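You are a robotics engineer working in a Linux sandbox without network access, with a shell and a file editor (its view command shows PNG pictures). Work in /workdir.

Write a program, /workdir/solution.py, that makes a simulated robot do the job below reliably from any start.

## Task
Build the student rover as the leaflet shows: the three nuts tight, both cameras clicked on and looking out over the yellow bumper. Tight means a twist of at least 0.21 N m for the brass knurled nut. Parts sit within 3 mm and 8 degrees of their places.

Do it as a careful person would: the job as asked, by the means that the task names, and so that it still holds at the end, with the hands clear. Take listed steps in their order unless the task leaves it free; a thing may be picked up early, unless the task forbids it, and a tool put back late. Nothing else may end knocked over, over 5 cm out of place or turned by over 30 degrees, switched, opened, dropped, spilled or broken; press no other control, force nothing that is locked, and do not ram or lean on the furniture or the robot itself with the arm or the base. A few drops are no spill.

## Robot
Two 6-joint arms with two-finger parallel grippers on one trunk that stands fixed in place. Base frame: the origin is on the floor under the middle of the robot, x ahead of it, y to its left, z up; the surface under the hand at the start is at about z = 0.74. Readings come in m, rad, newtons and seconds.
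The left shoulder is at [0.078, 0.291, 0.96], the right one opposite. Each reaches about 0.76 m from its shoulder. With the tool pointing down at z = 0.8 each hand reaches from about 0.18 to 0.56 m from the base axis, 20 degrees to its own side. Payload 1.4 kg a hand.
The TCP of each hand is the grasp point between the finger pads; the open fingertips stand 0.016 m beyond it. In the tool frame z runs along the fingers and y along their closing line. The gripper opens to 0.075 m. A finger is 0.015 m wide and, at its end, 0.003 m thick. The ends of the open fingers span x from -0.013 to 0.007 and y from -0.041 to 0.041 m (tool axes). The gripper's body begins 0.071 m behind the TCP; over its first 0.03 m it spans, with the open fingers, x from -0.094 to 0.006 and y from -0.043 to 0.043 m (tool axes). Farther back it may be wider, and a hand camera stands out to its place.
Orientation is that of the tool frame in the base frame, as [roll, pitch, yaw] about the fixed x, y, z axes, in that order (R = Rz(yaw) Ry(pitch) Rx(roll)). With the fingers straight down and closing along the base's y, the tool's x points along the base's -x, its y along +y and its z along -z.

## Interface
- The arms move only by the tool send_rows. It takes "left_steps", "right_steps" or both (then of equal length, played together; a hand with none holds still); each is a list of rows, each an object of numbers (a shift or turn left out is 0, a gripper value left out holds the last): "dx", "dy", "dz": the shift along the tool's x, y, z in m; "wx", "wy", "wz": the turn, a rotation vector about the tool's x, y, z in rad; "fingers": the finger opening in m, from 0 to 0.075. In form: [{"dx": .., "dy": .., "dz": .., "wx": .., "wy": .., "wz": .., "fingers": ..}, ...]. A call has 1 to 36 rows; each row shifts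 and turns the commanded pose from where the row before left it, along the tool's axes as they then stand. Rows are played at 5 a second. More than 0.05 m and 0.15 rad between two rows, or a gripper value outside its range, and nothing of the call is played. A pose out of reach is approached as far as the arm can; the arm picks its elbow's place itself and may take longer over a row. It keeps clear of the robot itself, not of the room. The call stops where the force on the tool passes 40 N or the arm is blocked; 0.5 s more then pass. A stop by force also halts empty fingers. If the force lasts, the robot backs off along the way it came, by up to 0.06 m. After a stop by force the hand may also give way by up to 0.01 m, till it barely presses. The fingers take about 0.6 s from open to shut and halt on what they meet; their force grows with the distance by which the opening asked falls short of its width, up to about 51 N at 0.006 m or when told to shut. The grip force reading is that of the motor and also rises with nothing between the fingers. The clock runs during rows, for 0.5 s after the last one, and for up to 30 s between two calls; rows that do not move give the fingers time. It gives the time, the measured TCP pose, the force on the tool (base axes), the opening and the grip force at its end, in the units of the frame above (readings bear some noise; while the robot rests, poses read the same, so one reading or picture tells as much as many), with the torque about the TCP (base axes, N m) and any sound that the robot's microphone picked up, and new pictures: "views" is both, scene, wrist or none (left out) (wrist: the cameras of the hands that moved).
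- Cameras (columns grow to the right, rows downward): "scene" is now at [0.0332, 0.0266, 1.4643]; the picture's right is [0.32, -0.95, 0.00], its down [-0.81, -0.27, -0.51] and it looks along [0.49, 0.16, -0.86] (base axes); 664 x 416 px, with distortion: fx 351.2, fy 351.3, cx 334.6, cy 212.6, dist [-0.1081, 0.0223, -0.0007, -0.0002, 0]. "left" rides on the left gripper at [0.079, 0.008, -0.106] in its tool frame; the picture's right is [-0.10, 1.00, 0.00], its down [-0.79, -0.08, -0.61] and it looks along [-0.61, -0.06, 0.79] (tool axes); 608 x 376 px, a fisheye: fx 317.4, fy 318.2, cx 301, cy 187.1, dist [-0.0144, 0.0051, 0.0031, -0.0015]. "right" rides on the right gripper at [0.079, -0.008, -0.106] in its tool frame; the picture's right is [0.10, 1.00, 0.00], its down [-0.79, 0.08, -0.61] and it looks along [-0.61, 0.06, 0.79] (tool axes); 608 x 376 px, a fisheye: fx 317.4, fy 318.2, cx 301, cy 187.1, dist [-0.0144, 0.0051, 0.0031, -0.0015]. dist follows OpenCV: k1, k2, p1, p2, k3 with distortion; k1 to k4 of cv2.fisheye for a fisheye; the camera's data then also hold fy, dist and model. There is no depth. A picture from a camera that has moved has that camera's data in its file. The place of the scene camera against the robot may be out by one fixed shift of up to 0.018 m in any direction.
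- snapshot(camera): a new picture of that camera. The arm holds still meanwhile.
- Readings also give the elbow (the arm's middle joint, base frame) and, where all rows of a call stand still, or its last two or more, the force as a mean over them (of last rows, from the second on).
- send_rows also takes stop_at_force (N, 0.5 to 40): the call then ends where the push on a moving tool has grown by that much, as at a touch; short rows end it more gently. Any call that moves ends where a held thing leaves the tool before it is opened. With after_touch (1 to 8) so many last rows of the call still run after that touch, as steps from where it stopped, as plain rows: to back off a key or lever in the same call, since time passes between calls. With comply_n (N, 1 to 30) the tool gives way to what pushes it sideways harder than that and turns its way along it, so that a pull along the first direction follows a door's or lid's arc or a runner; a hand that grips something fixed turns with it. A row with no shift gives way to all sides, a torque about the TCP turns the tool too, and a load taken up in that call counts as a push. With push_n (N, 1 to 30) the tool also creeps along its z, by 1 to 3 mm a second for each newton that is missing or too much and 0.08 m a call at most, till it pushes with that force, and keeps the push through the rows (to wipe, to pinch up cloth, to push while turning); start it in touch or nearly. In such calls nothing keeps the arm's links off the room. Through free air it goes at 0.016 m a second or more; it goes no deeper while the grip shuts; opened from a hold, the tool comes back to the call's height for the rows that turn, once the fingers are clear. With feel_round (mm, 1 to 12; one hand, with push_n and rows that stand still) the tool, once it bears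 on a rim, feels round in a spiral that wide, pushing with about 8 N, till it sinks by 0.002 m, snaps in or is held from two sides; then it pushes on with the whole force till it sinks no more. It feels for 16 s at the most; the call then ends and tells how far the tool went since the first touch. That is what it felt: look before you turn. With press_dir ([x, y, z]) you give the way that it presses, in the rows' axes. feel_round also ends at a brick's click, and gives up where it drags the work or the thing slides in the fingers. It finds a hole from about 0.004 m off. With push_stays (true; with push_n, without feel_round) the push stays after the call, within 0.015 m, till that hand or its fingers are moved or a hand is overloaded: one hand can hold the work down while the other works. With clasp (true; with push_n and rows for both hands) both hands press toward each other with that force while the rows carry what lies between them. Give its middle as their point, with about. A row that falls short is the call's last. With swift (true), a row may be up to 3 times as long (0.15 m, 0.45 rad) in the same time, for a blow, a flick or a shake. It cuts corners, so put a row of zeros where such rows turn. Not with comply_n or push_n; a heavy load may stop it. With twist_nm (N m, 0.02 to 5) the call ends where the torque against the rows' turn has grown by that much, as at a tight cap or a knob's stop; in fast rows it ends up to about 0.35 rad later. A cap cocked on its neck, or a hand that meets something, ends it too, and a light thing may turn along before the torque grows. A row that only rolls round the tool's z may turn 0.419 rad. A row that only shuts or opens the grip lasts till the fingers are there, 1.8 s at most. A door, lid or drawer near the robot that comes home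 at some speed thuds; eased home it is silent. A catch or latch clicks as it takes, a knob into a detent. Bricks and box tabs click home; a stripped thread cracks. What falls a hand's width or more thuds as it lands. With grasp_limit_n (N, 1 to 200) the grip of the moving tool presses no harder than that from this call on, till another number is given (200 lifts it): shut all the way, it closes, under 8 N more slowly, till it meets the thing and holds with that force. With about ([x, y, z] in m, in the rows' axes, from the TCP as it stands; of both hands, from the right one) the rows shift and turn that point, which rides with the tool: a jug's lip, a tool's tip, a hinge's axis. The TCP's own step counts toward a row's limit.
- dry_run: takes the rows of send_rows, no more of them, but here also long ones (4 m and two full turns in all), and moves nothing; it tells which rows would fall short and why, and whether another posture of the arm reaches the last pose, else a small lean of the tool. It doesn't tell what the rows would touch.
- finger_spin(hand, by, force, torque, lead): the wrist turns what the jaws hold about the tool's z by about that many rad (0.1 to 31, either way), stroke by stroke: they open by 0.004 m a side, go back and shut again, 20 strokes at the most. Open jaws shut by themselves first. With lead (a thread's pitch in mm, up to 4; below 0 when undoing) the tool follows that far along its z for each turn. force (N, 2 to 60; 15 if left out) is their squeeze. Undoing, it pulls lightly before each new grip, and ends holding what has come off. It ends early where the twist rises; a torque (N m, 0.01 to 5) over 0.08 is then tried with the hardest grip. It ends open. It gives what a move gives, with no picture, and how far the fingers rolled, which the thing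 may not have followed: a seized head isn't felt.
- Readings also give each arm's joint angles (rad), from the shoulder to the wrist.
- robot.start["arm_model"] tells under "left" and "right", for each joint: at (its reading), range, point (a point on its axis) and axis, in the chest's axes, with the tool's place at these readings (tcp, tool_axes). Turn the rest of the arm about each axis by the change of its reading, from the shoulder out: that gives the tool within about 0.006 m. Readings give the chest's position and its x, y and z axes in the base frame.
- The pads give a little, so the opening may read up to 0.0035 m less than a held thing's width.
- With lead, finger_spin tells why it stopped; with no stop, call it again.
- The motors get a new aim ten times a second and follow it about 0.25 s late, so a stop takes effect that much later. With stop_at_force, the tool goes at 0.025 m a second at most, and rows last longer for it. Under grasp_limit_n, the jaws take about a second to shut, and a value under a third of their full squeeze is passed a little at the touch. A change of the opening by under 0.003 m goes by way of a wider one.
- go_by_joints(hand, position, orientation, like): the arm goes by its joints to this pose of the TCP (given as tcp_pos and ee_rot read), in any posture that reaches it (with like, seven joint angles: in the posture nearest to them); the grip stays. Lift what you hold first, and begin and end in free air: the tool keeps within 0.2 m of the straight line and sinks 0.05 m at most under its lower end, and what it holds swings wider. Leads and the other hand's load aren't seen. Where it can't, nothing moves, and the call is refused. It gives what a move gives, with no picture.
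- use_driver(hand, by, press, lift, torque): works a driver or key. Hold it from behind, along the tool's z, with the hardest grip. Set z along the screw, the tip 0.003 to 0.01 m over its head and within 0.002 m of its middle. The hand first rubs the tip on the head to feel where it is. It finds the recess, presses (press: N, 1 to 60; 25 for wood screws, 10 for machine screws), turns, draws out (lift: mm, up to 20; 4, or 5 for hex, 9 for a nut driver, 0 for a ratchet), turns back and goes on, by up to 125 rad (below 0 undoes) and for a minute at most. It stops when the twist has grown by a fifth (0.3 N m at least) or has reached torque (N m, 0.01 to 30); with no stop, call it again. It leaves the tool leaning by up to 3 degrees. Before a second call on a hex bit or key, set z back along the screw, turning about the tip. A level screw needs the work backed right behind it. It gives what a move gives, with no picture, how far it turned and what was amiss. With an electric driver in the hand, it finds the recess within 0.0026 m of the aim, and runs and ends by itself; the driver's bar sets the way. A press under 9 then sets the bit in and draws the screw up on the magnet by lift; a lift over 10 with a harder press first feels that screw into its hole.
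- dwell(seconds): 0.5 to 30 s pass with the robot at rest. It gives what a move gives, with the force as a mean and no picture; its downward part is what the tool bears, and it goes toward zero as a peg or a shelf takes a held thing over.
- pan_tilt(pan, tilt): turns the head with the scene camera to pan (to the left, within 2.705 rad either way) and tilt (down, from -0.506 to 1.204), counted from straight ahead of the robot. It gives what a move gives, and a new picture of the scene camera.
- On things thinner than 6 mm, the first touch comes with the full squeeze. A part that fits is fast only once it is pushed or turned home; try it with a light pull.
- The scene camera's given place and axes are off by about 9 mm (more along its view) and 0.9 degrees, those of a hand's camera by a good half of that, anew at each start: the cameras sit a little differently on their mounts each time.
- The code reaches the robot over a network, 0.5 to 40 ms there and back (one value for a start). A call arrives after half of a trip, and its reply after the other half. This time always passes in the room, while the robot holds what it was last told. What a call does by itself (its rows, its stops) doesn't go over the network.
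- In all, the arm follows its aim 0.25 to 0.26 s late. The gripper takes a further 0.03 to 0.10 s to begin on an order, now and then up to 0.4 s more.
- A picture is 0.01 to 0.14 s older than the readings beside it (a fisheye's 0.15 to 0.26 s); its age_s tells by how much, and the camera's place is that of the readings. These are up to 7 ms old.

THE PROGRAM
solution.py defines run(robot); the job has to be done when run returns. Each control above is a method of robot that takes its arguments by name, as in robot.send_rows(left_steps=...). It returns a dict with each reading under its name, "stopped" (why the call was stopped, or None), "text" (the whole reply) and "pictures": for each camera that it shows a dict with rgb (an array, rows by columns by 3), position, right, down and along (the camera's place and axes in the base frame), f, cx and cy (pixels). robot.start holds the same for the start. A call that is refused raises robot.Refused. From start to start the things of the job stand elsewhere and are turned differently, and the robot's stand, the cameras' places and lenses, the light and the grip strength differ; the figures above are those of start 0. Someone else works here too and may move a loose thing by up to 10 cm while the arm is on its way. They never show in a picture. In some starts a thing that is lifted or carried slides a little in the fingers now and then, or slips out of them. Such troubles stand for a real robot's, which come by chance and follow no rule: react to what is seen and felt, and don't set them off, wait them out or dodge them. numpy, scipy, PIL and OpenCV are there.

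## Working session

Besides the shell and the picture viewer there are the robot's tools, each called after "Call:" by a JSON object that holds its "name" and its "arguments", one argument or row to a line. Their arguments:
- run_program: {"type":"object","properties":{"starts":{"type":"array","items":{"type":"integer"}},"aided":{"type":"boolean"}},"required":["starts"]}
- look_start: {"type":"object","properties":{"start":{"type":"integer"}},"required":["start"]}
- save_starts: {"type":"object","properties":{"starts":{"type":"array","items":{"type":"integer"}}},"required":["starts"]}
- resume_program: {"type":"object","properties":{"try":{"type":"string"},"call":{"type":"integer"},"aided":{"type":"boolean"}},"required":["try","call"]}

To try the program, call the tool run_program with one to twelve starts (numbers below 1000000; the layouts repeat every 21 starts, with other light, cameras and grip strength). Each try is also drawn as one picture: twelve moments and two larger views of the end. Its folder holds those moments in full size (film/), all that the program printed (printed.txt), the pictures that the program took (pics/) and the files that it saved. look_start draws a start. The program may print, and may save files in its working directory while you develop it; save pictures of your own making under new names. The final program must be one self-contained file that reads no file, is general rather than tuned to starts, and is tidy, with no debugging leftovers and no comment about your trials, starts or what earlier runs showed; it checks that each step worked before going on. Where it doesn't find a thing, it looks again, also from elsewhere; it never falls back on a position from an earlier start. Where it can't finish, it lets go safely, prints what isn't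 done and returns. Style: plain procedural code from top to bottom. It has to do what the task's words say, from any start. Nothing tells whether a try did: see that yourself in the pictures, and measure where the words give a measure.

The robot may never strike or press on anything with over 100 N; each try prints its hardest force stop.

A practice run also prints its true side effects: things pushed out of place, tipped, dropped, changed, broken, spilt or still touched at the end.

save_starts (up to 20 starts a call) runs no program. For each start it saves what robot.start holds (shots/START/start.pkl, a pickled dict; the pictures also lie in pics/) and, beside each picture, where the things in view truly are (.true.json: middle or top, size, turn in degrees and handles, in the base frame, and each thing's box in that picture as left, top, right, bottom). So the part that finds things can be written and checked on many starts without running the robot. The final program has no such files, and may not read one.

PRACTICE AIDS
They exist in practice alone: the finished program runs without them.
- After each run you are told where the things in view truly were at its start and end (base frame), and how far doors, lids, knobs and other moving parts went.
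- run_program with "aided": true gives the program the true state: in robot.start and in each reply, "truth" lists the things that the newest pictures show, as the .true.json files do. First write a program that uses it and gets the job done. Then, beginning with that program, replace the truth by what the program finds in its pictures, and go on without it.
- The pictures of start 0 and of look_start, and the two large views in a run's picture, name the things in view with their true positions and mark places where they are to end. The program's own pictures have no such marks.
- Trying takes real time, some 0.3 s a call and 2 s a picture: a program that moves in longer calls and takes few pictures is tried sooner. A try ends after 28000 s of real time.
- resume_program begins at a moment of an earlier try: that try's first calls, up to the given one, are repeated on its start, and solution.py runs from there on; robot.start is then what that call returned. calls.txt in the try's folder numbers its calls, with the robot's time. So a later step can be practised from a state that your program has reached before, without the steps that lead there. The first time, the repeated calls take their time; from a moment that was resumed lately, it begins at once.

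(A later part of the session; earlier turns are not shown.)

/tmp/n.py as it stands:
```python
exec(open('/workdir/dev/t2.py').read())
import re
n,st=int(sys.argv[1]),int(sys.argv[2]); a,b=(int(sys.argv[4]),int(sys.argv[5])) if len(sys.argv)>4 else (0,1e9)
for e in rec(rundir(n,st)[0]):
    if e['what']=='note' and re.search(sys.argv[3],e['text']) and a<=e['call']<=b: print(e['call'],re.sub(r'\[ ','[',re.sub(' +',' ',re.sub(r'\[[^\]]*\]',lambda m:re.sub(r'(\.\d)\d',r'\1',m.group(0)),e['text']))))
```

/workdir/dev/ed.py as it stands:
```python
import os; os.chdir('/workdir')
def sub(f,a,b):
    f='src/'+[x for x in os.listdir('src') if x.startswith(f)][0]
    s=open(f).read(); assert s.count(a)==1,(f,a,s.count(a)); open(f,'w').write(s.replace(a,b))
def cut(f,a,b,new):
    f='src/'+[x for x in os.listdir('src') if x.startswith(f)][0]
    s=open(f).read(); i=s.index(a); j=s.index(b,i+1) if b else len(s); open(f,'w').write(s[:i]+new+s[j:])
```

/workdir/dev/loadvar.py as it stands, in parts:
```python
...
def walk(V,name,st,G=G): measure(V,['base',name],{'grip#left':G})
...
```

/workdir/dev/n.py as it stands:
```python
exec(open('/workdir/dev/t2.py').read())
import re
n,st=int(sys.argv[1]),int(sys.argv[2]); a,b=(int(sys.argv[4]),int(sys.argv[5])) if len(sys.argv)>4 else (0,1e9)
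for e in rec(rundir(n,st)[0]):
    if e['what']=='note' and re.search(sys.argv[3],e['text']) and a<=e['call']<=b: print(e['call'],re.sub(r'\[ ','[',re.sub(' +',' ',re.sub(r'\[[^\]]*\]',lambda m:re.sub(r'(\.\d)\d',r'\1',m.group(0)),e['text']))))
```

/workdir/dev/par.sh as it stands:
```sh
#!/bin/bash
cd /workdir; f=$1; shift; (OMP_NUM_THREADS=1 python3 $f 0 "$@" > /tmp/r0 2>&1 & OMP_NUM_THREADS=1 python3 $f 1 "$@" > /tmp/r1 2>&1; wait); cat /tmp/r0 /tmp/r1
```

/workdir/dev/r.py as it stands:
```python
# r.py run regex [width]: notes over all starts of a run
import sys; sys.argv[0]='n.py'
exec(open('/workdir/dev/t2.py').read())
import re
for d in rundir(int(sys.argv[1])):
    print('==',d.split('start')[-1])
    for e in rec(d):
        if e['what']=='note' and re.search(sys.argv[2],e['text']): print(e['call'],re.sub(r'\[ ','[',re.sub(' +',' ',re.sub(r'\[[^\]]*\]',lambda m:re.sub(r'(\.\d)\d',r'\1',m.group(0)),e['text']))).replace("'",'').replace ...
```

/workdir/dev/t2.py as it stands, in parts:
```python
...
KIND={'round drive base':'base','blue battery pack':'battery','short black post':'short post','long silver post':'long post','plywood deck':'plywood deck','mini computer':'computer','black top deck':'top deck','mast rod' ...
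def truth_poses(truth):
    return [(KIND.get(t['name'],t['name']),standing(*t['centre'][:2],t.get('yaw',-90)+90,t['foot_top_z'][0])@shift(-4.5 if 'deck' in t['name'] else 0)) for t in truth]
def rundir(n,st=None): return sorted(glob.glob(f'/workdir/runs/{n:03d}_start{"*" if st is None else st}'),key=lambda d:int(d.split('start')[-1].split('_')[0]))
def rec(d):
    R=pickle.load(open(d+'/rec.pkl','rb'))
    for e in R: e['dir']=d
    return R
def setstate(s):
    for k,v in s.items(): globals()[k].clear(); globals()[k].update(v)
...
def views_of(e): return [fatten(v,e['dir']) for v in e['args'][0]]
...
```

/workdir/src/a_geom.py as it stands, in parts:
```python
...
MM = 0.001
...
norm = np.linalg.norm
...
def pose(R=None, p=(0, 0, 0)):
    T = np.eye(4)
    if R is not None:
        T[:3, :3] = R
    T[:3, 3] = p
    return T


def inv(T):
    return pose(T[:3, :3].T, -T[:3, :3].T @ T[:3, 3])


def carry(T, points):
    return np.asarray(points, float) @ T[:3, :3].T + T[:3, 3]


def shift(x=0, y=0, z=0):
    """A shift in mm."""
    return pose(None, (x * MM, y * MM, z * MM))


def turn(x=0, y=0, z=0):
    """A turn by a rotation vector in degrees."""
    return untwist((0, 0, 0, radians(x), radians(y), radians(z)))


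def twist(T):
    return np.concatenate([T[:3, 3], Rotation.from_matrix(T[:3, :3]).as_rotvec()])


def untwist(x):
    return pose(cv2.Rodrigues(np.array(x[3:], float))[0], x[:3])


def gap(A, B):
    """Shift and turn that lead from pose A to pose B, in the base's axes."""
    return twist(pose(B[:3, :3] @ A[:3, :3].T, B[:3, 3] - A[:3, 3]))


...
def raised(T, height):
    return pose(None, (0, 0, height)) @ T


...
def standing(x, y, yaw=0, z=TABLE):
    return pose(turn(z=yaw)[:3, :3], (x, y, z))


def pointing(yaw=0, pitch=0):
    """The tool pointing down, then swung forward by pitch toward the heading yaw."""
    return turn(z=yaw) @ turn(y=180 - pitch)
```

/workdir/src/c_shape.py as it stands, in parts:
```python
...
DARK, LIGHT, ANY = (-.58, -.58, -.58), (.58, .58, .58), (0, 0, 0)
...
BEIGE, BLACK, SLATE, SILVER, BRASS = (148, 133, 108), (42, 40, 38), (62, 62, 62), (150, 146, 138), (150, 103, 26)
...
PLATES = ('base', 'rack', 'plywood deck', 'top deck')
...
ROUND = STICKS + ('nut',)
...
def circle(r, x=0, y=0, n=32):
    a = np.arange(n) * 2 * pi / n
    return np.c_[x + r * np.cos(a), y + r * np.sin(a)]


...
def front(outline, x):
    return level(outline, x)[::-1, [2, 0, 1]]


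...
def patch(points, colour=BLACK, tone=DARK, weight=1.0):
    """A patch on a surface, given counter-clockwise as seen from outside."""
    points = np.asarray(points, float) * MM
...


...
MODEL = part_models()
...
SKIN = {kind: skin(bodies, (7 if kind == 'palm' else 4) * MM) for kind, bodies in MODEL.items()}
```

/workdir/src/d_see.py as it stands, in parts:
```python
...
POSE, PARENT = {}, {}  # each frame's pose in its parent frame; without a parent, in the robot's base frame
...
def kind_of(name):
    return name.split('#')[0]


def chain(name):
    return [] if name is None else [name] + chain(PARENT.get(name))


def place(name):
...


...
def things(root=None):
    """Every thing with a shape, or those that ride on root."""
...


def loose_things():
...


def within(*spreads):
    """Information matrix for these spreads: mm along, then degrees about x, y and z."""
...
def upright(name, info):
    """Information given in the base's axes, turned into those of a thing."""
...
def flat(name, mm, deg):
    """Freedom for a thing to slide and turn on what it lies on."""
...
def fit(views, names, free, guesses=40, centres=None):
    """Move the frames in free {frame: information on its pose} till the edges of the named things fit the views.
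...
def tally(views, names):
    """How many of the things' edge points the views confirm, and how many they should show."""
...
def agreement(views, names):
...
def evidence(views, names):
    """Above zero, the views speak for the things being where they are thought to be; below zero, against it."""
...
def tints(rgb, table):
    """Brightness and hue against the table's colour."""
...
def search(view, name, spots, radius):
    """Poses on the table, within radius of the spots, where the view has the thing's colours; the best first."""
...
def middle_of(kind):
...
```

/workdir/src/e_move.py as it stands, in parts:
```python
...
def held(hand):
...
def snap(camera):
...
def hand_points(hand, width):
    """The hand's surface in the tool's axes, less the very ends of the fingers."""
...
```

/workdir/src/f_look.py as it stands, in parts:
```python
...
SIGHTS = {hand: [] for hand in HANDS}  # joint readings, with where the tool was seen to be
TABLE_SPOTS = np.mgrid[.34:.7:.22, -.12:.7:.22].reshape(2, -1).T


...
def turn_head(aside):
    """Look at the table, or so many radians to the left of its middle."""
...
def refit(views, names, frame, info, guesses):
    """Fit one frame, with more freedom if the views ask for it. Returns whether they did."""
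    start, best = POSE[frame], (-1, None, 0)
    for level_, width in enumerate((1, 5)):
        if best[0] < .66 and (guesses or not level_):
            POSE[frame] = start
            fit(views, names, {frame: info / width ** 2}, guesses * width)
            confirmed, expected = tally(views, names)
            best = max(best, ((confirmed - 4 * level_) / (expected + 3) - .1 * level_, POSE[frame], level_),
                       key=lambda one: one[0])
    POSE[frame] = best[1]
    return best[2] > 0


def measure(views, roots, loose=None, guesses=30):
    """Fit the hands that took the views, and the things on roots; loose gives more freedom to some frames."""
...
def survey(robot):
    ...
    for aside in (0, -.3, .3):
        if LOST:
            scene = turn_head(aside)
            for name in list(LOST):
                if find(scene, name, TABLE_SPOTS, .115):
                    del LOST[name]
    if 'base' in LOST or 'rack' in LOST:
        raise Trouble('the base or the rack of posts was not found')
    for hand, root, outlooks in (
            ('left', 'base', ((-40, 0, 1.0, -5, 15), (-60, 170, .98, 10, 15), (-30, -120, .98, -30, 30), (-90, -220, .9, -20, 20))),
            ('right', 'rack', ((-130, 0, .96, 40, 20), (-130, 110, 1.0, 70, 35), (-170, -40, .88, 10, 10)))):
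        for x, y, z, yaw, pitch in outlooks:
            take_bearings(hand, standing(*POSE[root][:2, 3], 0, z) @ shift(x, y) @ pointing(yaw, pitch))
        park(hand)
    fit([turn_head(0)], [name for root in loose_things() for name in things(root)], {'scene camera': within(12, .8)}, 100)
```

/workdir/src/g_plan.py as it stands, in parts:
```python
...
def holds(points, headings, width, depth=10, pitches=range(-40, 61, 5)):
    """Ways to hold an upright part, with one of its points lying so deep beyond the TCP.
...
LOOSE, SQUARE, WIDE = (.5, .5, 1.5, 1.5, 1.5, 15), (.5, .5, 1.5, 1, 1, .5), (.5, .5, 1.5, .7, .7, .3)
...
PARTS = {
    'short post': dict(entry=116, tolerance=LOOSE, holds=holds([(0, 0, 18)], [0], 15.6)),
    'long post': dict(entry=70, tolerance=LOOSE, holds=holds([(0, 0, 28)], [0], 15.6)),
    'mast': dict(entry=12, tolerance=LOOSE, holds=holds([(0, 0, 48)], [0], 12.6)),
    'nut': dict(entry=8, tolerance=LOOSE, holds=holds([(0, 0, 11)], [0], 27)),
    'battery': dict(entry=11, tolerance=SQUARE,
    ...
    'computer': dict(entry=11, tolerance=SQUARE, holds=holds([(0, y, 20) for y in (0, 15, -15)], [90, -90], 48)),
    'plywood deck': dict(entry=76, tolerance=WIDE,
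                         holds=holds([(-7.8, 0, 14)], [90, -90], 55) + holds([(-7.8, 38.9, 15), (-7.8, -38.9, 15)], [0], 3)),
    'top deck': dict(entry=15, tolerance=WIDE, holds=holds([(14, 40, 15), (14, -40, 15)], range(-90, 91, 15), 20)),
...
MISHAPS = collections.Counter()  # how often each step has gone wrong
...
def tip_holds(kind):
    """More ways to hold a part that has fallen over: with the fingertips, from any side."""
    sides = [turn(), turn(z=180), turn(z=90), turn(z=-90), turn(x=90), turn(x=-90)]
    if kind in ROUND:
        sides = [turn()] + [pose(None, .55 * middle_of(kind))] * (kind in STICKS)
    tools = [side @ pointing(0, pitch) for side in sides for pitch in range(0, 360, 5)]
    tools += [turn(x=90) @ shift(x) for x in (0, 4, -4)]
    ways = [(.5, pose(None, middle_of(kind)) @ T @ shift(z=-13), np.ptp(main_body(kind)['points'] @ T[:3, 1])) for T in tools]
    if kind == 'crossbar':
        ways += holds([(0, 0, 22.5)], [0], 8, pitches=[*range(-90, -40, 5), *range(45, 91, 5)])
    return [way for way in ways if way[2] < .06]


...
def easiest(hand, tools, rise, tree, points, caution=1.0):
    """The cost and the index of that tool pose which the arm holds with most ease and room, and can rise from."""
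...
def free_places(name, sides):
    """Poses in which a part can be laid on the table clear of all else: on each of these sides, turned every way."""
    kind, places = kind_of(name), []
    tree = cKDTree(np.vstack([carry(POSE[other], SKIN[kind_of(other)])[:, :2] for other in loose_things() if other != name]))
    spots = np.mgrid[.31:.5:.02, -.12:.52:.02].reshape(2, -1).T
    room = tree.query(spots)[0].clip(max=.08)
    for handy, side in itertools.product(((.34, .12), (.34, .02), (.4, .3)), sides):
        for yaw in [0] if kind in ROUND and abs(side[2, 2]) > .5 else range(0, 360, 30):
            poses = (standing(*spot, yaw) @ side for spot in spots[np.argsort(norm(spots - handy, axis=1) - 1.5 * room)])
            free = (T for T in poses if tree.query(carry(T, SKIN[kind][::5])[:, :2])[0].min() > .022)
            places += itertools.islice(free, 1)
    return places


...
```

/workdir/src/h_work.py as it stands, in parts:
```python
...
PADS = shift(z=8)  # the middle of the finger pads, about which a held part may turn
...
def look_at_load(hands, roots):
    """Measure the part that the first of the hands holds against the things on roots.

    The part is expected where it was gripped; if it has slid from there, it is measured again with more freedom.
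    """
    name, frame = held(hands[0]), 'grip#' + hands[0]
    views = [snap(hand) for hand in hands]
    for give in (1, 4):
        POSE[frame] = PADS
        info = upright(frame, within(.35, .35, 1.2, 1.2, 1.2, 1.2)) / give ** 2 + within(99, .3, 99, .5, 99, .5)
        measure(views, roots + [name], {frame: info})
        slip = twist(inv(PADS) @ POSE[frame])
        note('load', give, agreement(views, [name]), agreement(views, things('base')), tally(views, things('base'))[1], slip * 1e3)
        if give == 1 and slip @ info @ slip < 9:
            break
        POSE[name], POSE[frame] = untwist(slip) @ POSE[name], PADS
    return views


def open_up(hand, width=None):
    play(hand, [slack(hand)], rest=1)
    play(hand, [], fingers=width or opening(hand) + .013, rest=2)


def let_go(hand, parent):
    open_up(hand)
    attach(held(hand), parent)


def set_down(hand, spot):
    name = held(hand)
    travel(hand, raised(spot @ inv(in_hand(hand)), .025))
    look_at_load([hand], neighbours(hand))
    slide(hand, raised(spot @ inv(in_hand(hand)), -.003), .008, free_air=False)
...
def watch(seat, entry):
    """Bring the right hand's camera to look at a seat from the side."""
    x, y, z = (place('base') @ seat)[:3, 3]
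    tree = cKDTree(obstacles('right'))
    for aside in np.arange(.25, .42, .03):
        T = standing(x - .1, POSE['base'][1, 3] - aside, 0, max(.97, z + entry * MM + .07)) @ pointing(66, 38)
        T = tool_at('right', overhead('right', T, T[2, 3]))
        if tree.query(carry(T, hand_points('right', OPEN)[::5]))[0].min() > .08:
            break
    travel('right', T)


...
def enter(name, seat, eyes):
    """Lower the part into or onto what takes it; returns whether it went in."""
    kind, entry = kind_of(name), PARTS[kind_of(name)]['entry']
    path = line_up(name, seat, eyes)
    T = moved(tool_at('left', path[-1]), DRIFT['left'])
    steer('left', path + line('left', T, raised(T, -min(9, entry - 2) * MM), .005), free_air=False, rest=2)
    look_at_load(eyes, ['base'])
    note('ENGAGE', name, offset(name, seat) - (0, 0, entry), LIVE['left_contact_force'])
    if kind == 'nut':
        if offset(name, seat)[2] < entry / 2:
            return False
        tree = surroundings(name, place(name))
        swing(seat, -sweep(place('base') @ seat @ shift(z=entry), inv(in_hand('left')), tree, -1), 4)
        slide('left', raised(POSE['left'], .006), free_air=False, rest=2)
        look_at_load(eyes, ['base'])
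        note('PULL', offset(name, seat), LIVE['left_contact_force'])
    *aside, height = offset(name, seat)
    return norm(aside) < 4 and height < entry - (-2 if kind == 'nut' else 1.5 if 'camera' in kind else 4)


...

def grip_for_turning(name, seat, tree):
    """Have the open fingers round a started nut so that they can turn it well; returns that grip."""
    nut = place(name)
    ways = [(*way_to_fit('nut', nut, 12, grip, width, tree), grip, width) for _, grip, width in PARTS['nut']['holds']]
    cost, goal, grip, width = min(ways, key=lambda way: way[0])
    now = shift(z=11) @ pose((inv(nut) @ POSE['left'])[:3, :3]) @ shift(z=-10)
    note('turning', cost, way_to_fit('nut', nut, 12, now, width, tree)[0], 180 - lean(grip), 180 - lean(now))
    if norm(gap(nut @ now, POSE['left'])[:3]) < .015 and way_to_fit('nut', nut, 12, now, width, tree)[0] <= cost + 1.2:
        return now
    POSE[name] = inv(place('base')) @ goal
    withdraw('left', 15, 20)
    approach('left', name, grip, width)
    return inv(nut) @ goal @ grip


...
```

View /tmp/m.png

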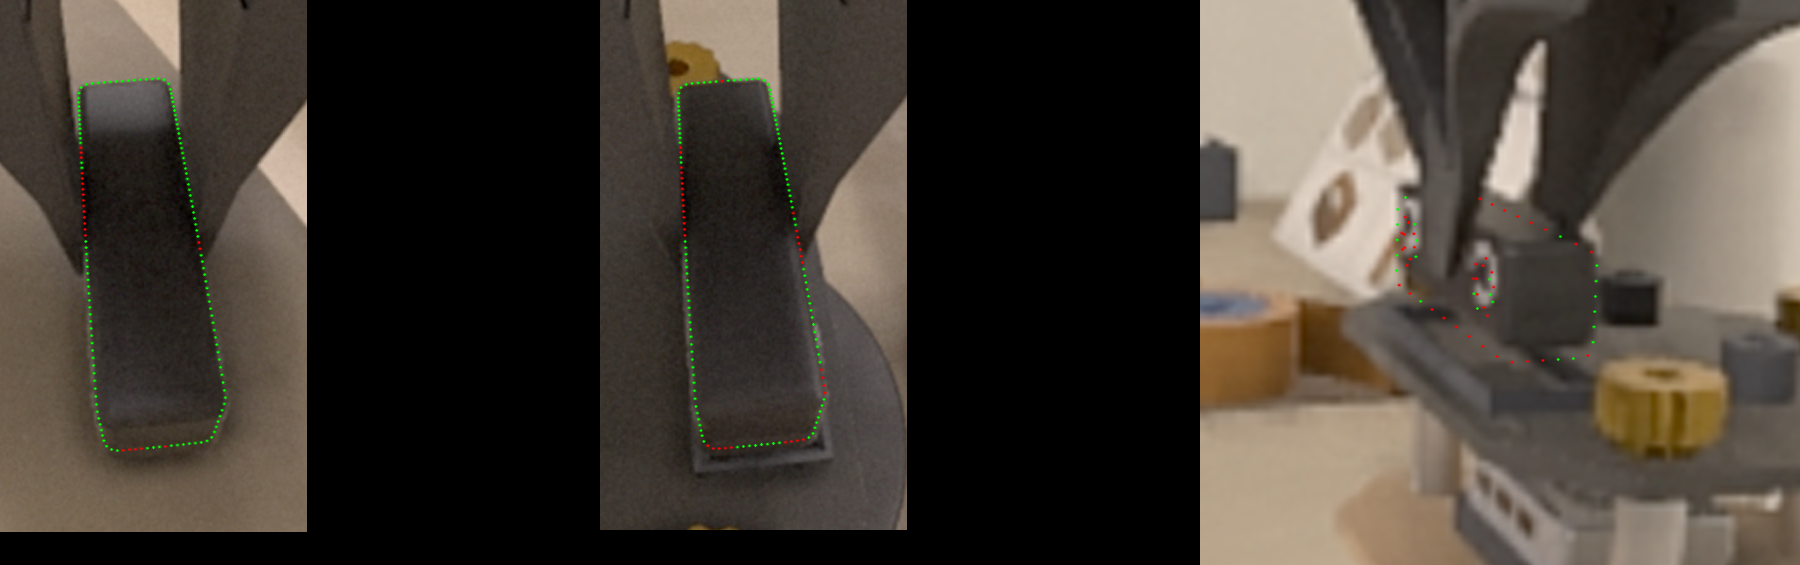

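```bash
cd /workdir && cat > dev/two.py <<'EOF'
import sys; sys.argv[0]='n.py'
exec(open('/workdir/dev/t2.py').read())
KIND.update({'stereo camera':'black camera','white mast camera':'white camera'})
def note(*a): pass
frame='grip#left'; out=[]
for d in (rundir(29)+rundir(28))[int(sys.argv[1])::2]:
    R=rec(d); seen=collections.Counter(); lastc=None
    for i,e in enumerate(R):
        if e['what']=='measure' and len(e['args'][0])==2 and len(e['args'])>2 and frame in e['args'][2] and e['call']!=lastc:
            lastc=e['call']; name=e['args'][1][-1]; kind=kind_of(name); seen[name]+=1
            if seen[name]>3: continue
            tr=[t for x in R[max(0,i-4):i] if x['what']=='truth' and x['call']>=e['call']-1 for t in x['truth']]
            B=[t for t in tr if t['name']=='round drive base']; P=[t for t in tr if KIND.get(t['name'],t['name'])==kind]
            if not B or not P: continue
            views=views_of(e); row=dict(d=d[-3:],call=e['call'],kind=kind,res=[])
            for give in (1,3,8):
                setstate(e['before'])
                info = upright(frame, within(.35, .35, 1.2, 1.2, 1.2, 1.2)) / give ** 2 + within(99, .3, 99, .5, 99, .5)
                measure(views,['base',name],{frame:info})
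                S=carry(place(name),SKIN[kind]); sk=SKIN[kind]; c=carry(place(name),(sk.min(0)+sk.max(0))/2)
                Bt=truth_poses(B[:1])[0][1]
                err=min((carry(inv(place('base')),c)-carry(inv(Bt),t['centre']) for t in P),key=norm)*1e3
                row['res'].append((err,evidence(views,[name]),agreement(views[1:],[name])))
            out.append(row)
pickle.dump(out,open(f'/tmp/two{sys.argv[1]}','wb'))
EOF
time dev/par.sh dev/two.py; cat > /tmp/s.py <<'EOF'
import pickle,numpy as np
np.set_printoptions(precision=1,suppress=True)
O=pickle.load(open('/tmp/two0','rb'))+pickle.load(open('/tmp/two1','rb'))
for kind in sorted({r['kind'] for r in O}):
    rows=[r for r in O if r['kind']==kind]; E=np.array([[x[0] for x in r['res']] for r in rows]); ev=np.array([[x[1] for x in r['res']] for r in rows])
    m=np.median(E[:,0],0); D=np.linalg.norm((E-m)[...,:2],axis=2)
    print(kind,len(rows),'median',m,'rms',np.sqrt((D**2).mean(0)).round(2).tolist(),'max',D.max(0),'gain pct',np.percentile(ev[:,2]-ev[:,0],[50,75,90,100]))
    for r,d,v in zip(rows,D,ev):
        if d.max()>1.7 or v[2]-v[0]>6: print('    ',r['d'],r['call'],d,v,[round(x[2],2) for x in r['res']])
EOF
python3 /tmp/s.py
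```

```text
battery 15 median [-0.1 -0.2 -0.1] rms [0.49, 0.47, 0.48] max [0.9 0.9 0.8] gain pct [0.3 0.8 1.3 1.6]
black camera 21 median [ 0. -0.  0.] rms [0.88, 0.95, 1.04] max [1.8 1.8 2.5] gain pct [-0.   0.6  1.8  2.5]
     112 1218 [1.8 1.5 0.8] [38.7 41.1 39.5] [np.float64(0.26), np.float64(0.3), np.float64(0.34)]
     171 1333 [0.6 0.7 2.5] [62.4 62.5 59.5] [np.float64(0.63), np.float64(0.62), np.float64(0.55)]
     171 1338 [0.2 1.8 1.7] [58.8 60.6 55.8] [np.float64(0.65), np.float64(0.59), np.float64(0.53)]
computer 6 median [0.  0.1 0.4] rms [0.5, 0.5, 0.5] max [0.8 0.8 0.8] gain pct [-0.2  0.   0.1  0.2]
crossbar 51 median [-0.1  0.4  1.4] rms [0.91, 0.89, 0.88] max [1.7 1.6 1.6] gain pct [0.1 0.2 0.4 1. ]
     166 1145 [1.7 1.5 1.5] [79.3 79.3 79.3] [np.float64(0.62), np.float64(0.63), np.float64(0.63)]
     166 1151 [1.7 1.5 1.5] [79.  77.8 78.6] [np.float64(0.6), np.float64(0.61), np.float64(0.61)]
long post 15 median [-0.   0.2 -0. ] rms [0.9, 0.86, 0.88] max [1.7 1.6 1.6] gain pct [0.4 0.9 1.  2.7]
nut 24 median [0.1 0.4 0.1] rms [1.07, 0.95, 0.9] max [2.1 2.  1.9] gain pct [0.2 0.9 1.4 2.1]
     121 952 [2.1 2.  1.9] [-9.3 -8.6 -8.6] [np.float64(0.05), np.float64(0.04), np.float64(0.04)]
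     121 965 [2.1 1.7 1.3] [-12.  -11.2 -10.8] [np.float64(0.0), np.float64(0.0), np.float64(0.0)]
     171 1085 [1.8 1.7 1.6] [-11.4 -10.6  -9.7] [np.float64(0.32), np.float64(0.34), np.float64(0.33)]
     171 1091 [2.  1.8 1.7] [-9.7 -9.  -7.6] [np.float64(0.35), np.float64(0.38), np.float64(0.38)]
plywood deck 24 median [0.  0.4 0. ] rms [0.85, 0.85, 0.85] max [2.4 2.4 2.4] gain pct [0.  0.1 0.3 0.9]
     174 253 [2.4 2.4 2.4] [246.  246.1 246.1] [np.float64(0.73), np.float64(0.73), np.float64(0.73)]
short post 15 median [-0.2  0.1  0. ] rms [0.78, 0.76, 0.76] max [1.2 1.1 1.1] gain pct [0.2 0.4 0.6 0.9]
top deck 54 median [ 0.6  0.6 -0.1] rms [0.84, 0.83, 0.83] max [1.6 1.6 1.6] gain pct [0.  0.1 0.2 0.4]
white camera 24 median [-0.7  0.3  0. ] rms [0.88, 0.87, 0.86] max [1.9 1.9 1.9] gain pct [-0.   0.2  0.7  2.9]
     121 1744 [1.9 1.9 1.9] [84.1 83.6 83.5] [np.float64(0.68), np.float64(0.68), np.float64(0.68)]
real	5m15.125s
user	7m48.182s
sys	0m3.726s
```

```bash
cd /workdir && for r in 21 27 28 29; do python3 dev/r.py $r 'ENGAGE white|PRESS|ENGAGE black' 110 | grep -A1 'ENGAGE white' | grep -v '^--' | grep -v '==' | sed 's/ENGAGE white camera/W/' | tr '\n' ' ' | sed 's/ \([0-9]* W\)/\n\1/g'; echo; done; for r in 27 28 29; do python3 dev/r.py $r 'ENGAGE black' 110 | grep -v == | awk '{print $7}' | tr '\n' ' '; done
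```

```text
1318 W [1.4 -0.2 -10.4] [7.1, -1.3, 5.2]
1389 W [1.9 0.0 -10.6] [7.5, -0.4, 5.0]
1267 W [1.0 0.1 -10.1] [6.3, -2.1, 4.6]
1241 W [1.9 0.1 -9.4] [7.4, -2.4, 4.3] 1243 PRESS 10 [0.5 1.1 -0.8] [-0.1, 0.3, 0.7] {snap}
1264 W [0.8 -0.1 -9.4] [8.0, -1.3, 5.3] 1266 PRESS 10 [0.2 0.8 -0.3 ] [1.9, -1.4, 0.9] {snap}
1297 W [0.6 -0.0 -10.1] [9.9, -1.6, 4.7]
1245 W [-0.3 0.0 -2.9] [5.9, -0.8, 4.3] 1247 PRESS 10 [4.8 -1.4 6.5] [0.9, -1.3, 0.6] set()
1202 W [1.5 -0.5 -9.0] [8.1, -1.9, 4.3] 1204 PRESS 10 [0.6 0.2 0.0] [-2.1, -0.4, -1.6] {snap}
1280 W [0.6 -0.2 -8.9] [7.7, -1.4, 4.3] 1282 PRESS 10 [-0.6 0.4 -0.1] [2.6, -0.6, 0.6] {snap}
1210 W [0.9 -0. -9.2 ] [7.0, -1.2, 4.3] 1212 PRESS 10 [0.7 -0.5 -0.4] [-4.1, 0.8, -3.4] {snap} 
1248 W [0.8 -0.2 -9.9] [6.5, -2.3, 3.3]
1350 W [1.0 -0.0 -9.0] [8.6, -2.1, 4.5] 1352 PRESS 10 [0.8 0.4 -0.7] [1.2, -0.9, -0.4] {snap}
1459 W [0.8 -0.0 -8.2] [6.5, -2.4, 3.0] 1461 PRESS 10 [1.5 -0.7 -0.2] [0.3, -0.2, -1.0] {snap}
1586 W [0.4 0.1 -8.8] [7.5, -1.2, 4.0] 1588 PRESS 10 [-1.1 0.4 -0.4 ] [0.6, -1.5, -0.3] {snap}
1363 W [1.2 0.0 -10.2 ] [7.0, -2.3, 4.7]
1682 W [1.3 -0.0 -10.2] [8.6, -1.1, 5.7]
1431 W [0.9 -0.3 -8.8] [6.2, -2.1, 4.2]
1281 W [0.5 -0.0 -10.0] [7.1, -1.2, 4.6]
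1282 W [1.2 0.1 -9.0] [6.9, -1.4, 3.4] 1284 PRESS 10 [0.3 0.3 -0.6] [0.9, 0.2, 0.9] {snap} 
1559 W [1.1 -0.2 -8.8] [7.4, -1.5, 3.2]
1538 W [0.5 -0.1 -8.6] [6.8, -2.3, 4.1] 1540 PRESS 10 [0.1 0.4 0.0] [-4.7, -0.5, -3.0] {snap}
1756 W [0.7 -0.1 -8.8] [7.5, -1.4, 5.8]
1610 W [0.6 -0. -9.9] [8.6, -2.6, 5.2] 
1322 W [0.8 -0.3 -8.9] [7.6, -1.6, 5.5] 1324 PRESS 10 [-0.9 0.0 -0.5 ] [-6.0, 0.4, -4.4] {snap}
1491 W [0.6 0.2 -9.9] [7.4, -2.1, 5.3]
1231 W [1.4 0.2 -10.2] [7.0, -2.1, 3.9]
1355 W [1.3 0.1 -9.5] [5.5, -1.7, 4.5] 1357 PRESS 10 [-0.3 0.9 -0.8 ] [2.0, -0.6, 1.4] {snap}
1280 W [0.8 -0.1 -8.9] [7.5, -1.3, 4.6] 1282 PRESS 10 [0.2 0.0 -0.4] [-0.2, -0.5, 0.3] {snap}
1253 W [0.1 0.0 -7.2] [7.7, -2.2, 3.4] 1255 PRESS 10 [0.8 0.0 -0.2] [2.6, -0.6, 1.1] {snap}
1429 W [-1.5 0.4 -2.6] [8.9, -1.4, 4.7] 1431 PRESS 10 [4.3 0.0 9.3] [-5.5, 0.2, -3.5] set()
1471 W [0.7 -0.0 -7.8] [8.2, -2.6, 4.0]
1524 W [0.3 0.2 -5.4] [7.1, -1.6, 2.9] 1526 PRESS 10 [0.9 1.0 -0.6] [0.4, -0.1, -0.7] {snap}
1264 W [0.8 0.1 -8.8] [5.6, -1.7, 2.1] 1266 PRESS 10 [0.4 0.9 0.3 ] [-1.7, -0.5, -1.7] {snap}
1292 W [1.3 -2.9 -11.1] [7.1, 1.5, 4.8]
1254 W [0.8 -0.2 -8.9] [6.8, -1.7, 4.2] 1256 PRESS 10 [-0.4 -0.4 -0.4] [-2.4, -0.4, -1.7] {snap}
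1259 W [0.9 -0.1 -8.8] [7.1, -1.5, 3.7] 
-7.0] -5.2] -6.9] -5.2 -6.8] -2.9] -3.0] -4.2] -7.2] -7.7] -7.8] -4.4 -7.3] -5.5] -6.3] -6.6] -6.9] -6.3] -4.5] -5.9] -8.2] -4.4] -3.2] -4.3 -5.7] -6.0] -5.0] -6.4] -3.8] -6.9] -6.2] -6.0] -3.7] -2.7] -6.1 
```

```bash
cd /workdir && cat > /tmp/e6.py <<'EOF'
exec(open('/workdir/dev/ed.py').read())
cut('h','''    name, frame = held(hands[0]), 'grip#' + hands[0]
''','def open_up','''    name, frame = held(hands[0]), 'grip#' + hands[0]
    views = [snap(hand) for hand in hands]

    def freedom(give):
        return upright(frame, within(.35, .35, 1.2, 1.2, 1.2, 1.2)) / give ** 2 + within(99, .3, 99, .5, 99, .5)

    def take_as_gripped():
        POSE[name], POSE[frame] = inv(PADS) @ POSE[frame] @ POSE[name], PADS

    POSE[frame] = PADS
    measure(views, roots + [name], {frame: freedom(1)})
    if len(views) > 1:
        firm, score = POSE[frame], evidence(views, [name])
        fit(views, [name], {frame: freedom(8)}, 80)
        note('loose', evidence(views, [name]) - score)
        if evidence(views, [name]) < score + 6:
            POSE[frame] = firm
    slip = twist(inv(PADS) @ POSE[frame])
    note('load', 1, agreement(views, [name]), agreement(views, things('base')), tally(views, things('base'))[1], slip * 1e3)
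    if slip @ freedom(1) @ slip > 9:
        take_as_gripped()
        measure(views, roots + [name], {frame: freedom(4)})
        note('load', 4, agreement(views, [name]), agreement(views, things('base')), tally(views, things('base'))[1], twist(inv(PADS) @ POSE[frame]) * 1e3)
        take_as_gripped()
    return views


''')
sub('h',"(-2 if kind == 'nut' else 1.5 if 'camera' in kind else 4)","{'nut': -2, 'black camera': 1.5}.get(kind, 4)")
sub('h',"def grip_for_turning(name, seat, tree):","def grip_for_turning(name, tree):")
sub('h',"grip_for_turning(name, seat, tree)","grip_for_turning(name, tree)")
sub('h',"    x, y, z = (place('base') @ seat)[:3, 3]","    x, _, z = (place('base') @ seat)[:3, 3]")
EOF
python3 /tmp/e6.py; python3 dev/n.py 29 171 'TROUBLE|SEEK|PLAN nut|gripped|ENGAGE nut|PULL|REFIND|CHECK|at grip|turning' 560 1250 | cut -c1-170
```

```text
727 CHECK put nut#0 cpu 82 real 1781
727 PLAN nut#1 1.15 left 27 l0 p10 y-79 rel10
736 at grip [-0.2 0.5 -0.1 0.5 0.7 4.3 ]
739 gripped 26.6 60.4 0.51 [0.4 -0.1 0.5 -5.8 3.1 -4.7]
740 CHECK picked nut#1 cpu 84 real 1806
755 ENGAGE nut#1 [0.4 0.2 -1.3] [0.8, 0.1, 6.7]
758 PULL [-0.2 -0.2 6.2] [-11.2, -0.3, -9.0]
760 turning 0.58 0.57 10.0 9.96
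901 CHECK put nut#1 cpu 94 real 2459
901 PLAN nut#2 1.01 left 27 l0 p10 y-40 rel10
907 at grip [-0.7 0.1 -0.1 1.2 -1.9 1.0]
910 gripped 26.2 59.7 0.56 [0.5 -0.0 -0.0 -3.4 3.1 0.8]
911 CHECK picked nut#2 cpu 96 real 2478
912 TROUBLE nut#2 the left arm stopped: stopped in row 1 (left hand): the held thing left the tool; the commanded pose is now the measured one ['insert', 'travel', 'steer
922 REFIND nut#2 True True [49.3 32.0]
937 SEEK nut#2 [0.4 0.1 ] 3 True 37.51 0.69 [431.6 100.5 755.7 ] 179.23
937 PLAN nut#2 11.53 right 27 l179 p44 y49 p-33 y-60 to l102 0.37 0.01
949 at grip [1.0 -0.1 2.5 2.2 0.6 3.0]
952 gripped 26.2 59.8 0.52 [-2.1 -0.3 -0.8 -8.9 -7.6 -10.7]
953 TROUBLE nut#2 the right arm stopped: stopped in row 7 (right hand): the held thing left the tool; the commanded pose is now the measured one ['fetch', 'pick', 'withdr
963 REFIND nut#2 True True [-1.7 -9.4]
978 SEEK nut#2 [0.4 0.0] 3 True 35.58 0.67 [430.1 91.3 755.6] 179.65
978 PLAN nut#2 12.4 right 27 l180 p45 y50 p-33 y-60 to l102 0.37 0.01
990 at grip [2.0 -0.3 2.2 4.4 -2.0 4.1]
993 gripped 26.2 60.2 0.51 [-2.6 -0.3 -0.5 -9.8 -9.7 -7.2]
1001 PLAN nut#2 7.41 left 12 l90 p0 y30 p0 y30 to l90 0.35 0.35
1010 at grip [0.3 -0.0 -0.7 -0.6 -1.9 4.7]
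1013 gripped 15.7 59.9 0.49 [-0.5 -2.0 1.0 -3.9 -1.8 -7.8]
1013 TROUBLE nut#2 the fingers missed the nut ['fetch', 'pick']
1023 REFIND nut#2 True True [2.7 3.6]
1038 SEEK nut#2 [0.3 0.0] 3 True 31.71 0.59 [374.8 8.4 753.5] 89.56
1038 PLAN nut#2 8.1 left 27 l90 p5 y-61 p5 y-90 to l90 0.35 0.35
1050 at grip [-0.3 0.7 -0.7 -6.6 -11.2 -6.7]
1053 gripped 26.2 60.3 0.44 [1.5 -0.0 1.3 -5.6 -9.0 8.4]
1061 PLAN nut#2 5.55 left 27 l90 p-35 y90 rel55
1069 at grip [0.4 0.0 0.3 6.1 -0.9 -2.1]
1072 gripped 26.2 60.3 0.38 [-0.0 -0.0 -0.6 4.0 -7.5 1.3 ]
1073 CHECK picked nut#2 cpu 289 real 2981
1120 ENGAGE nut#2 [7.1 -0.8 1.5] [-1.1, 1.5, 7.0]
1124 PULL [5.8 -5.8 10.1] [0.6, -0.1, -4.2]
1155 ENGAGE nut#2 [0.6 -1.0 -0.8 ] [-3.5, 0.8, 8.0]
1159 PULL [-0.2 -1.1 7.0] [0.1, -3.0, -8.2]
1163 turning 0.57 3.41 10.0 55.55
1174 at grip [-0.0 -0.2 0.4 0.9 -0.5 -0.4]
```

```bash
cd /workdir && cat > /tmp/e7.py <<'EOF'
exec(open('/workdir/dev/ed.py').read())
cut('g','''    ways = [(.5, pose(None, middle_of(kind)) @ T @ shift(z=-13)''','''    if kind == 'crossbar':
        ways +=''','''    ways = []
    for T in tools:
        T = pose(None, middle_of(kind)) @ T
        across = carry(inv(T), SKIN[kind])[:, 1]
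        ways.append((.5, T @ shift(0, (across.min() + across.max()) / 2 / MM, -13), np.ptp(across)))
''')
EOF
python3 /tmp/e7.py
cat > dev/final.py <<'EOF'
# builds the final solution from src without the notes
import ast,glob,sys,re
s=''.join(open(f).read() for f in sorted(glob.glob('/workdir/src/*.py')))
L=s.split('\n'); drop=set()
for n in ast.walk(ast.parse(s)):
    if isinstance(n,ast.Expr) and isinstance(n.value,ast.Call) and getattr(n.value.func,'id','') in('note','checkpoint'):
        drop|=set(range(n.lineno-1,n.end_lineno))
out='\n'.join(l for i,l in enumerate(L) if i not in drop)
ast.parse(out); assert not re.search(r'\bnote\(|checkpoint|traceback|truth',out)
open(sys.argv[1],'w').write(out)
for i,l in enumerate(out.split('\n')):
    if len(l)>120: print(i+1,len(l),l)
print(len(out.split('\n')),'lines')
EOF
python3 dev/final.py /tmp/final.py
```

```text
214 124     return dict(points=points, normal=np.linalg.svd(points - points.mean(0))[2][2], colour=colour, tone=tone, weight=weight)
265 122         stereo += [patch(front(circle(outer, y, 15.7), -11.9), SLATE, LIGHT), patch(front(circle(inner, y, 15.7), -11.9))]
433 122                 out[near] |= np.maximum(np.where(rate < 0, t, 0).max(1), 0) < np.where(rate >= 0, t, 1).min(1).clip(max=1)
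489 125         joined = (norm(np.roll(E['uv'], step, 0) - E['uv'], axis=1) < 4) & (norm(np.roll(n, step, 0) - n, axis=2)[:, 0] < .7)
509 124         sign = np.isin(E['owner'], [name for name in owners if frame in chain(name)]) - 1. * (frame in chain(view['frame']))
596 125     return [untwist(np.r_[0, 0, 0, np.linalg.pinv(rate) @ (u[i] - span, v[i] - span)]) for i in np.argsort(-score[v, u])[:4]]
626 121                     cv2.fillPoly(image, [area], tints(np.multiply(body['colour'], light), BEIGE).tolist() + [1], shift=4)
690 122     return max((body for body in MODEL[kind] if 'planes' in body), key=lambda body: np.ptp(body['points'], axis=0).prod())
772 132             count = 1 if kind in ROUND and abs(rest[2, 2]) > .9 else int(norm(carry(rest, SKIN[kind])[:, :2], axis=1).max() / .0008)
781 127                     found.append((score.max() / (len(way) + 3), side, pose(None, points[score.argmax()]) @ turn(z=yaw) @ rest))
1040 125     T = standing(.44, .44, 0, 1.12) @ pointing(20, 50) if hand == 'left' else standing(.45, -.4, 0, 1.12) @ pointing(-14, 50)
1092 135     fit(views, names, {**hands, **{root: flat(root, .7, .5)[root] for root in roots if PARENT.get(root) is None}, **loose}, 0, centres)
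1122 122     return sorted(loose_things(), key=lambda name: norm(gap(POSE[hand], POSE[name])[:2]) - .15 * (name == 'base'))[:count]
1156 133             fit([view], names, {hand: within(6, 1.4), **{root: flat(root, 4, 3)[root] for root in roots}, **flat('base', .7, .5)}, 0,
1212 132             ('left', 'base', ((-40, 0, 1.0, -5, 15), (-60, 170, .98, 10, 15), (-30, -120, .98, -30, 30), (-90, -220, .9, -20, 20))),
1217 122     fit([turn_head(0)], [name for root in loose_things() for name in things(root)], {'scene camera': within(12, .8)}, 100)
1243 125                          holds=holds([(-7.8, 0, 14)], [90, -90], 55) + holds([(-7.8, 38.9, 15), (-7.8, -38.9, 15)], [0], 3)),
1301 130                 costs.append((3 * max(0, .35 - margin) + (.1 / margin) ** 2 + .5 * abs(low[4]) + .2 * abs(low[5]) + slant, index))
1330 121     cost, index = easiest('left', [raised(T, low * MM) @ grip for T in goals], (PARTS[kind]['entry'] + spare - low) * MM,
1357 125     tree = cKDTree(np.vstack([carry(POSE[other], SKIN[kind_of(other)])[:, :2] for other in loose_things() if other != name]))
1362 121             poses = (standing(*spot, yaw) @ side for spot in spots[np.argsort(norm(spots - handy, axis=1) - 1.5 * room)])
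1514 130     sure = .25 if kind_of(name) == 'nut' else .33 if MISHAPS[name] > 1 else .45 if MISHAPS[name] else .5 if root in PLATES else .6
1931 lines
```

```bash
cd /workdir && cat > /tmp/e8.py <<'EOF'
exec(open('/workdir/dev/ed.py').read())
sub('c',"""    return dict(points=points, normal=np.linalg.svd(points - points.mean(0))[2][2], colour=colour, tone=tone, weight=weight)""",
"""    normal = np.linalg.svd(points - points.mean(0))[2][2]
    return dict(points=points, normal=normal, colour=colour, tone=tone, weight=weight)""")
sub('c',"""SLATE, LIGHT), patch(front(circle(inner""","""SLATE, LIGHT),
                   patch(front(circle(inner""")
sub('d',"""                out[near] |= np.maximum(np.where(rate < 0, t, 0).max(1), 0) < np.where(rate >= 0, t, 1).min(1).clip(max=1)""",
"""                enters, leaves = np.where(rate < 0, t, 0).max(1), np.where(rate >= 0, t, 1).min(1)
                out[near] |= enters.clip(0) < leaves.clip(max=1)""")
sub('d',"""        joined = (norm(np.roll(E['uv'], step, 0) - E['uv'], axis=1) < 4) & (norm(np.roll(n, step, 0) - n, axis=2)[:, 0] < .7)""",
"""        joined = norm(np.roll(E['uv'], step, 0) - E['uv'], axis=1) < 4
        joined &= norm(np.roll(E['normal'], step, 0) - E['normal'], axis=1) < .7""")
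sub('d',"""        sign = np.isin(E['owner'], [name for name in owners if frame in chain(name)]) - 1. * (frame in chain(view['frame']))""",
"""        riders = [name for name in owners if frame in chain(name)]
        sign = np.isin(E['owner'], riders) - float(frame in chain(view['frame']))""")
sub('d',"""    return [untwist(np.r_[0, 0, 0, np.linalg.pinv(rate) @ (u[i] - span, v[i] - span)]) for i in np.argsort(-score[v, u])[:4]]""",
"""    return [untwist(np.r_[0, 0, 0, np.linalg.pinv(rate) @ (u[i] - span, v[i] - span)])
            for i in np.argsort(-score[v, u])[:4]]""")
sub('d',"""                    cv2.fillPoly(image, [area], tints(np.multiply(body['colour'], light), BEIGE).tolist() + [1], shift=4)""",
"""                    paint = tints(np.multiply(body['colour'], light), BEIGE).tolist() + [1]
                    cv2.fillPoly(image, [area], paint, shift=4)""")
sub('d',"""    return max((body for body in MODEL[kind] if 'planes' in body), key=lambda body: np.ptp(body['points'], axis=0).prod())""",
"""    solids = [body for body in MODEL[kind] if 'planes' in body]
    return max(solids, key=lambda body: np.ptp(body['points'], axis=0).prod())""")
sub('d',"""            count = 1 if kind in ROUND and abs(rest[2, 2]) > .9 else int(norm(carry(rest, SKIN[kind])[:, :2], axis=1).max() / .0008)""",
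"""            radius = norm(carry(rest, SKIN[kind])[:, :2], axis=1).max()
            count = 1 if kind in ROUND and abs(rest[2, 2]) > .9 else int(radius / .0008)""")
sub('d',"""                    found.append((score.max() / (len(way) + 3), side, pose(None, points[score.argmax()]) @ turn(z=yaw) @ rest))""",
"""                    T = pose(None, points[score.argmax()]) @ turn(z=yaw) @ rest
                    found.append((score.max() / (len(way) + 3), side, T))""")
sub('e',"""    T = standing(.44, .44, 0, 1.12) @ pointing(20, 50) if hand == 'left' else standing(.45, -.4, 0, 1.12) @ pointing(-14, 50)
""",'''    """Take a hand out of the other's way and out of the head camera's view of the table."""
    x, y, yaw = (.44, .44, 20) if hand == 'left' else (.45, -.4, -14)
    T = standing(x, y, 0, 1.12) @ pointing(yaw, 50)
''')
sub('f',"""    fit(views, names, {**hands, **{root: flat(root, .7, .5)[root] for root in roots if PARENT.get(root) is None}, **loose}, 0, centres)""",
"""    on_table = {root: flat(root, .7, .5)[root] for root in roots if PARENT.get(root) is None}
    fit(views, names, {**hands, **on_table, **loose}, 0, centres)""")
sub('f',"""    return sorted(loose_things(), key=lambda name: norm(gap(POSE[hand], POSE[name])[:2]) - .15 * (name == 'base'))[:count]""",
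'''    """The things near a hand, by which its camera can tell where it is."""
    distance = {name: norm(gap(POSE[hand], POSE[name])[:2]) - .15 * (name == 'base') for name in loose_things()}
    return sorted(distance, key=distance.get)[:count]''')
sub('f',"""            fit([view], names, {hand: within(6, 1.4), **{root: flat(root, 4, 3)[root] for root in roots}, **flat('base', .7, .5)}, 0,
                {root: before[root] for root in roots})""",
"""            on_table = {**{root: flat(root, 4, 3)[root] for root in roots}, **flat('base', .7, .5)}
            fit([view], names, {hand: within(6, 1.4), **on_table}, 0, {root: before[root] for root in roots})""")
sub('f',"""    for hand, root, outlooks in (
            ('left', 'base', ((-40, 0, 1.0, -5, 15), (-60, 170, .98, 10, 15), (-30, -120, .98, -30, 30), (-90, -220, .9, -20, 20))),
            ('right', 'rack', ((-130, 0, .96, 40, 20), (-130, 110, 1.0, 70, 35), (-170, -40, .88, 10, 10)))):
        for x, y, z, yaw, pitch in outlooks:
""","""    for hand, root in (('left', 'base'), ('right', 'rack')):
        for x, y, z, yaw, pitch in OUTLOOKS[root]:
""")
sub('f',"""TABLE_SPOTS = np.mgrid[.34:.7:.22, -.12:.7:.22].reshape(2, -1).T
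""","""TABLE_SPOTS = np.mgrid[.34:.7:.22, -.12:.7:.22].reshape(2, -1).T  # a grid that covers the table
# where the hands look from to be calibrated: mm ahead and to the left of a thing, height, heading, pitch
OUTLOOKS = {
    'base': ((-40, 0, 1.0, -5, 15), (-60, 170, .98, 10, 15), (-30, -120, .98, -30, 30), (-90, -220, .9, -20, 20)),
    'rack': ((-130, 0, .96, 40, 20), (-130, 110, 1.0, 70, 35), (-170, -40, .88, 10, 10))}
""")
sub('f',"""    fit([turn_head(0)], [name for root in loose_things() for name in things(root)], {'scene camera': within(12, .8)}, 100)""",
"""    names = [name for root in loose_things() for name in things(root)]
    fit([turn_head(0)], names, {'scene camera': within(12, .8)}, 100)""")
sub('g',"""                         holds=holds([(-7.8, 0, 14)], [90, -90], 55) + holds([(-7.8, 38.9, 15), (-7.8, -38.9, 15)], [0], 3)),""",
"""                         + holds([(-7.8, 38.9, 15), (-7.8, -38.9, 15)], [0], 3)),""")
sub('g',"'plywood deck': dict(entry=76, tolerance=WIDE,\n","'plywood deck': dict(entry=76, tolerance=WIDE, holds=holds([(-7.8, 0, 14)], [90, -90], 55)\n")
sub('g',"""                costs.append((3 * max(0, .35 - margin) + (.1 / margin) ** 2 + .5 * abs(low[4]) + .2 * abs(low[5]) + slant, index))""",
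"""                strain = 3 * max(0, .35 - margin) + (.1 / margin) ** 2 + .5 * abs(low[4]) + .2 * abs(low[5])
                costs.append((strain + slant, index))""")
sub('g',"""    cost, index = easiest('left', [raised(T, low * MM) @ grip for T in goals], (PARTS[kind]['entry'] + spare - low) * MM,
                          tree, hand_points('left', width + .005), caution)""",
"""    tools, rise = [raised(T, low * MM) @ grip for T in goals], (PARTS[kind]['entry'] + spare - low) * MM
    cost, index = easiest('left', tools, rise, tree, hand_points('left', width + .005), caution)""")
sub('g',"""    tree = cKDTree(np.vstack([carry(POSE[other], SKIN[kind_of(other)])[:, :2] for other in loose_things() if other != name]))""",
"""    others = [carry(POSE[other], SKIN[kind_of(other)]) for other in loose_things() if other != name]
    tree = cKDTree(np.vstack(others)[:, :2])""")
sub('g',"""        for yaw in [0] if kind in ROUND and abs(side[2, 2]) > .5 else range(0, 360, 30):
            poses = (standing(*spot, yaw) @ side for spot in spots[np.argsort(norm(spots - handy, axis=1) - 1.5 * room)])""",
"""        ranked = spots[np.argsort(norm(spots - handy, axis=1) - 1.5 * room)]
        for yaw in [0] if kind in ROUND and abs(side[2, 2]) > .5 else range(0, 360, 30):
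            poses = (standing(*spot, yaw) @ side for spot in ranked)""")
sub('h',"""    sure = .25 if kind_of(name) == 'nut' else .33 if MISHAPS[name] > 1 else .45 if MISHAPS[name] else .5 if root in PLATES else .6
""","""    sure = .25 if kind_of(name) == 'nut' else (.5 if root in PLATES else .6, .45, .33)[min(2, MISHAPS[name])]
""")
sub('f',"for level_, width in enumerate((1, 5)):\n        if best[0] < .66 and (guesses or not level_):","for wide, width in enumerate((1, 5)):\n        if best[0] < .66 and (guesses or not wide):")
sub('f',"""            best = max(best, ((confirmed - 4 * level_) / (expected + 3) - .1 * level_, POSE[frame], level_),
                       key=lambda one: one[0])""","""            score = (confirmed - 4 * wide) / (expected + 3) - .1 * wide
            best = max(best, (score, POSE[frame], wide), key=lambda one: one[0])""")
EOF
python3 /tmp/e8.py; python3 dev/final.py /tmp/final.py; python3 - <<'EOF'
import ast
t=ast.parse(open('/tmp/final.py').read())
print([n.name for n in t.body if isinstance(n,ast.FunctionDef) and not ast.get_docstring(n)])
EOF
```

```text
1952 lines
['pose', 'inv', 'carry', 'twist', 'untwist', 'moved', 'raised', 'heading', 'lean', 'standing', 'weight_torque', 'circle', 'level', 'front', 'prism', 'turned', 'rounded_box', 'hole_below', 'deck', 'part_models', 'kind_of', 'chain', 'place', 'loose_things', 'project', 'as_view', 'in_picture', 'agreement', 'table_colour', 'main_body', 'middle_of', 'bottom', 'read_tool', 'joints', 'opening', 'held', 'snap', 'check_stop', 'outward', 'line', 'slide', 'clearance', 'park_both', 'stated_pose', 'in_hand', 'open_up', 'let_go', 'set_down', 'at_seat', 'run']
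```

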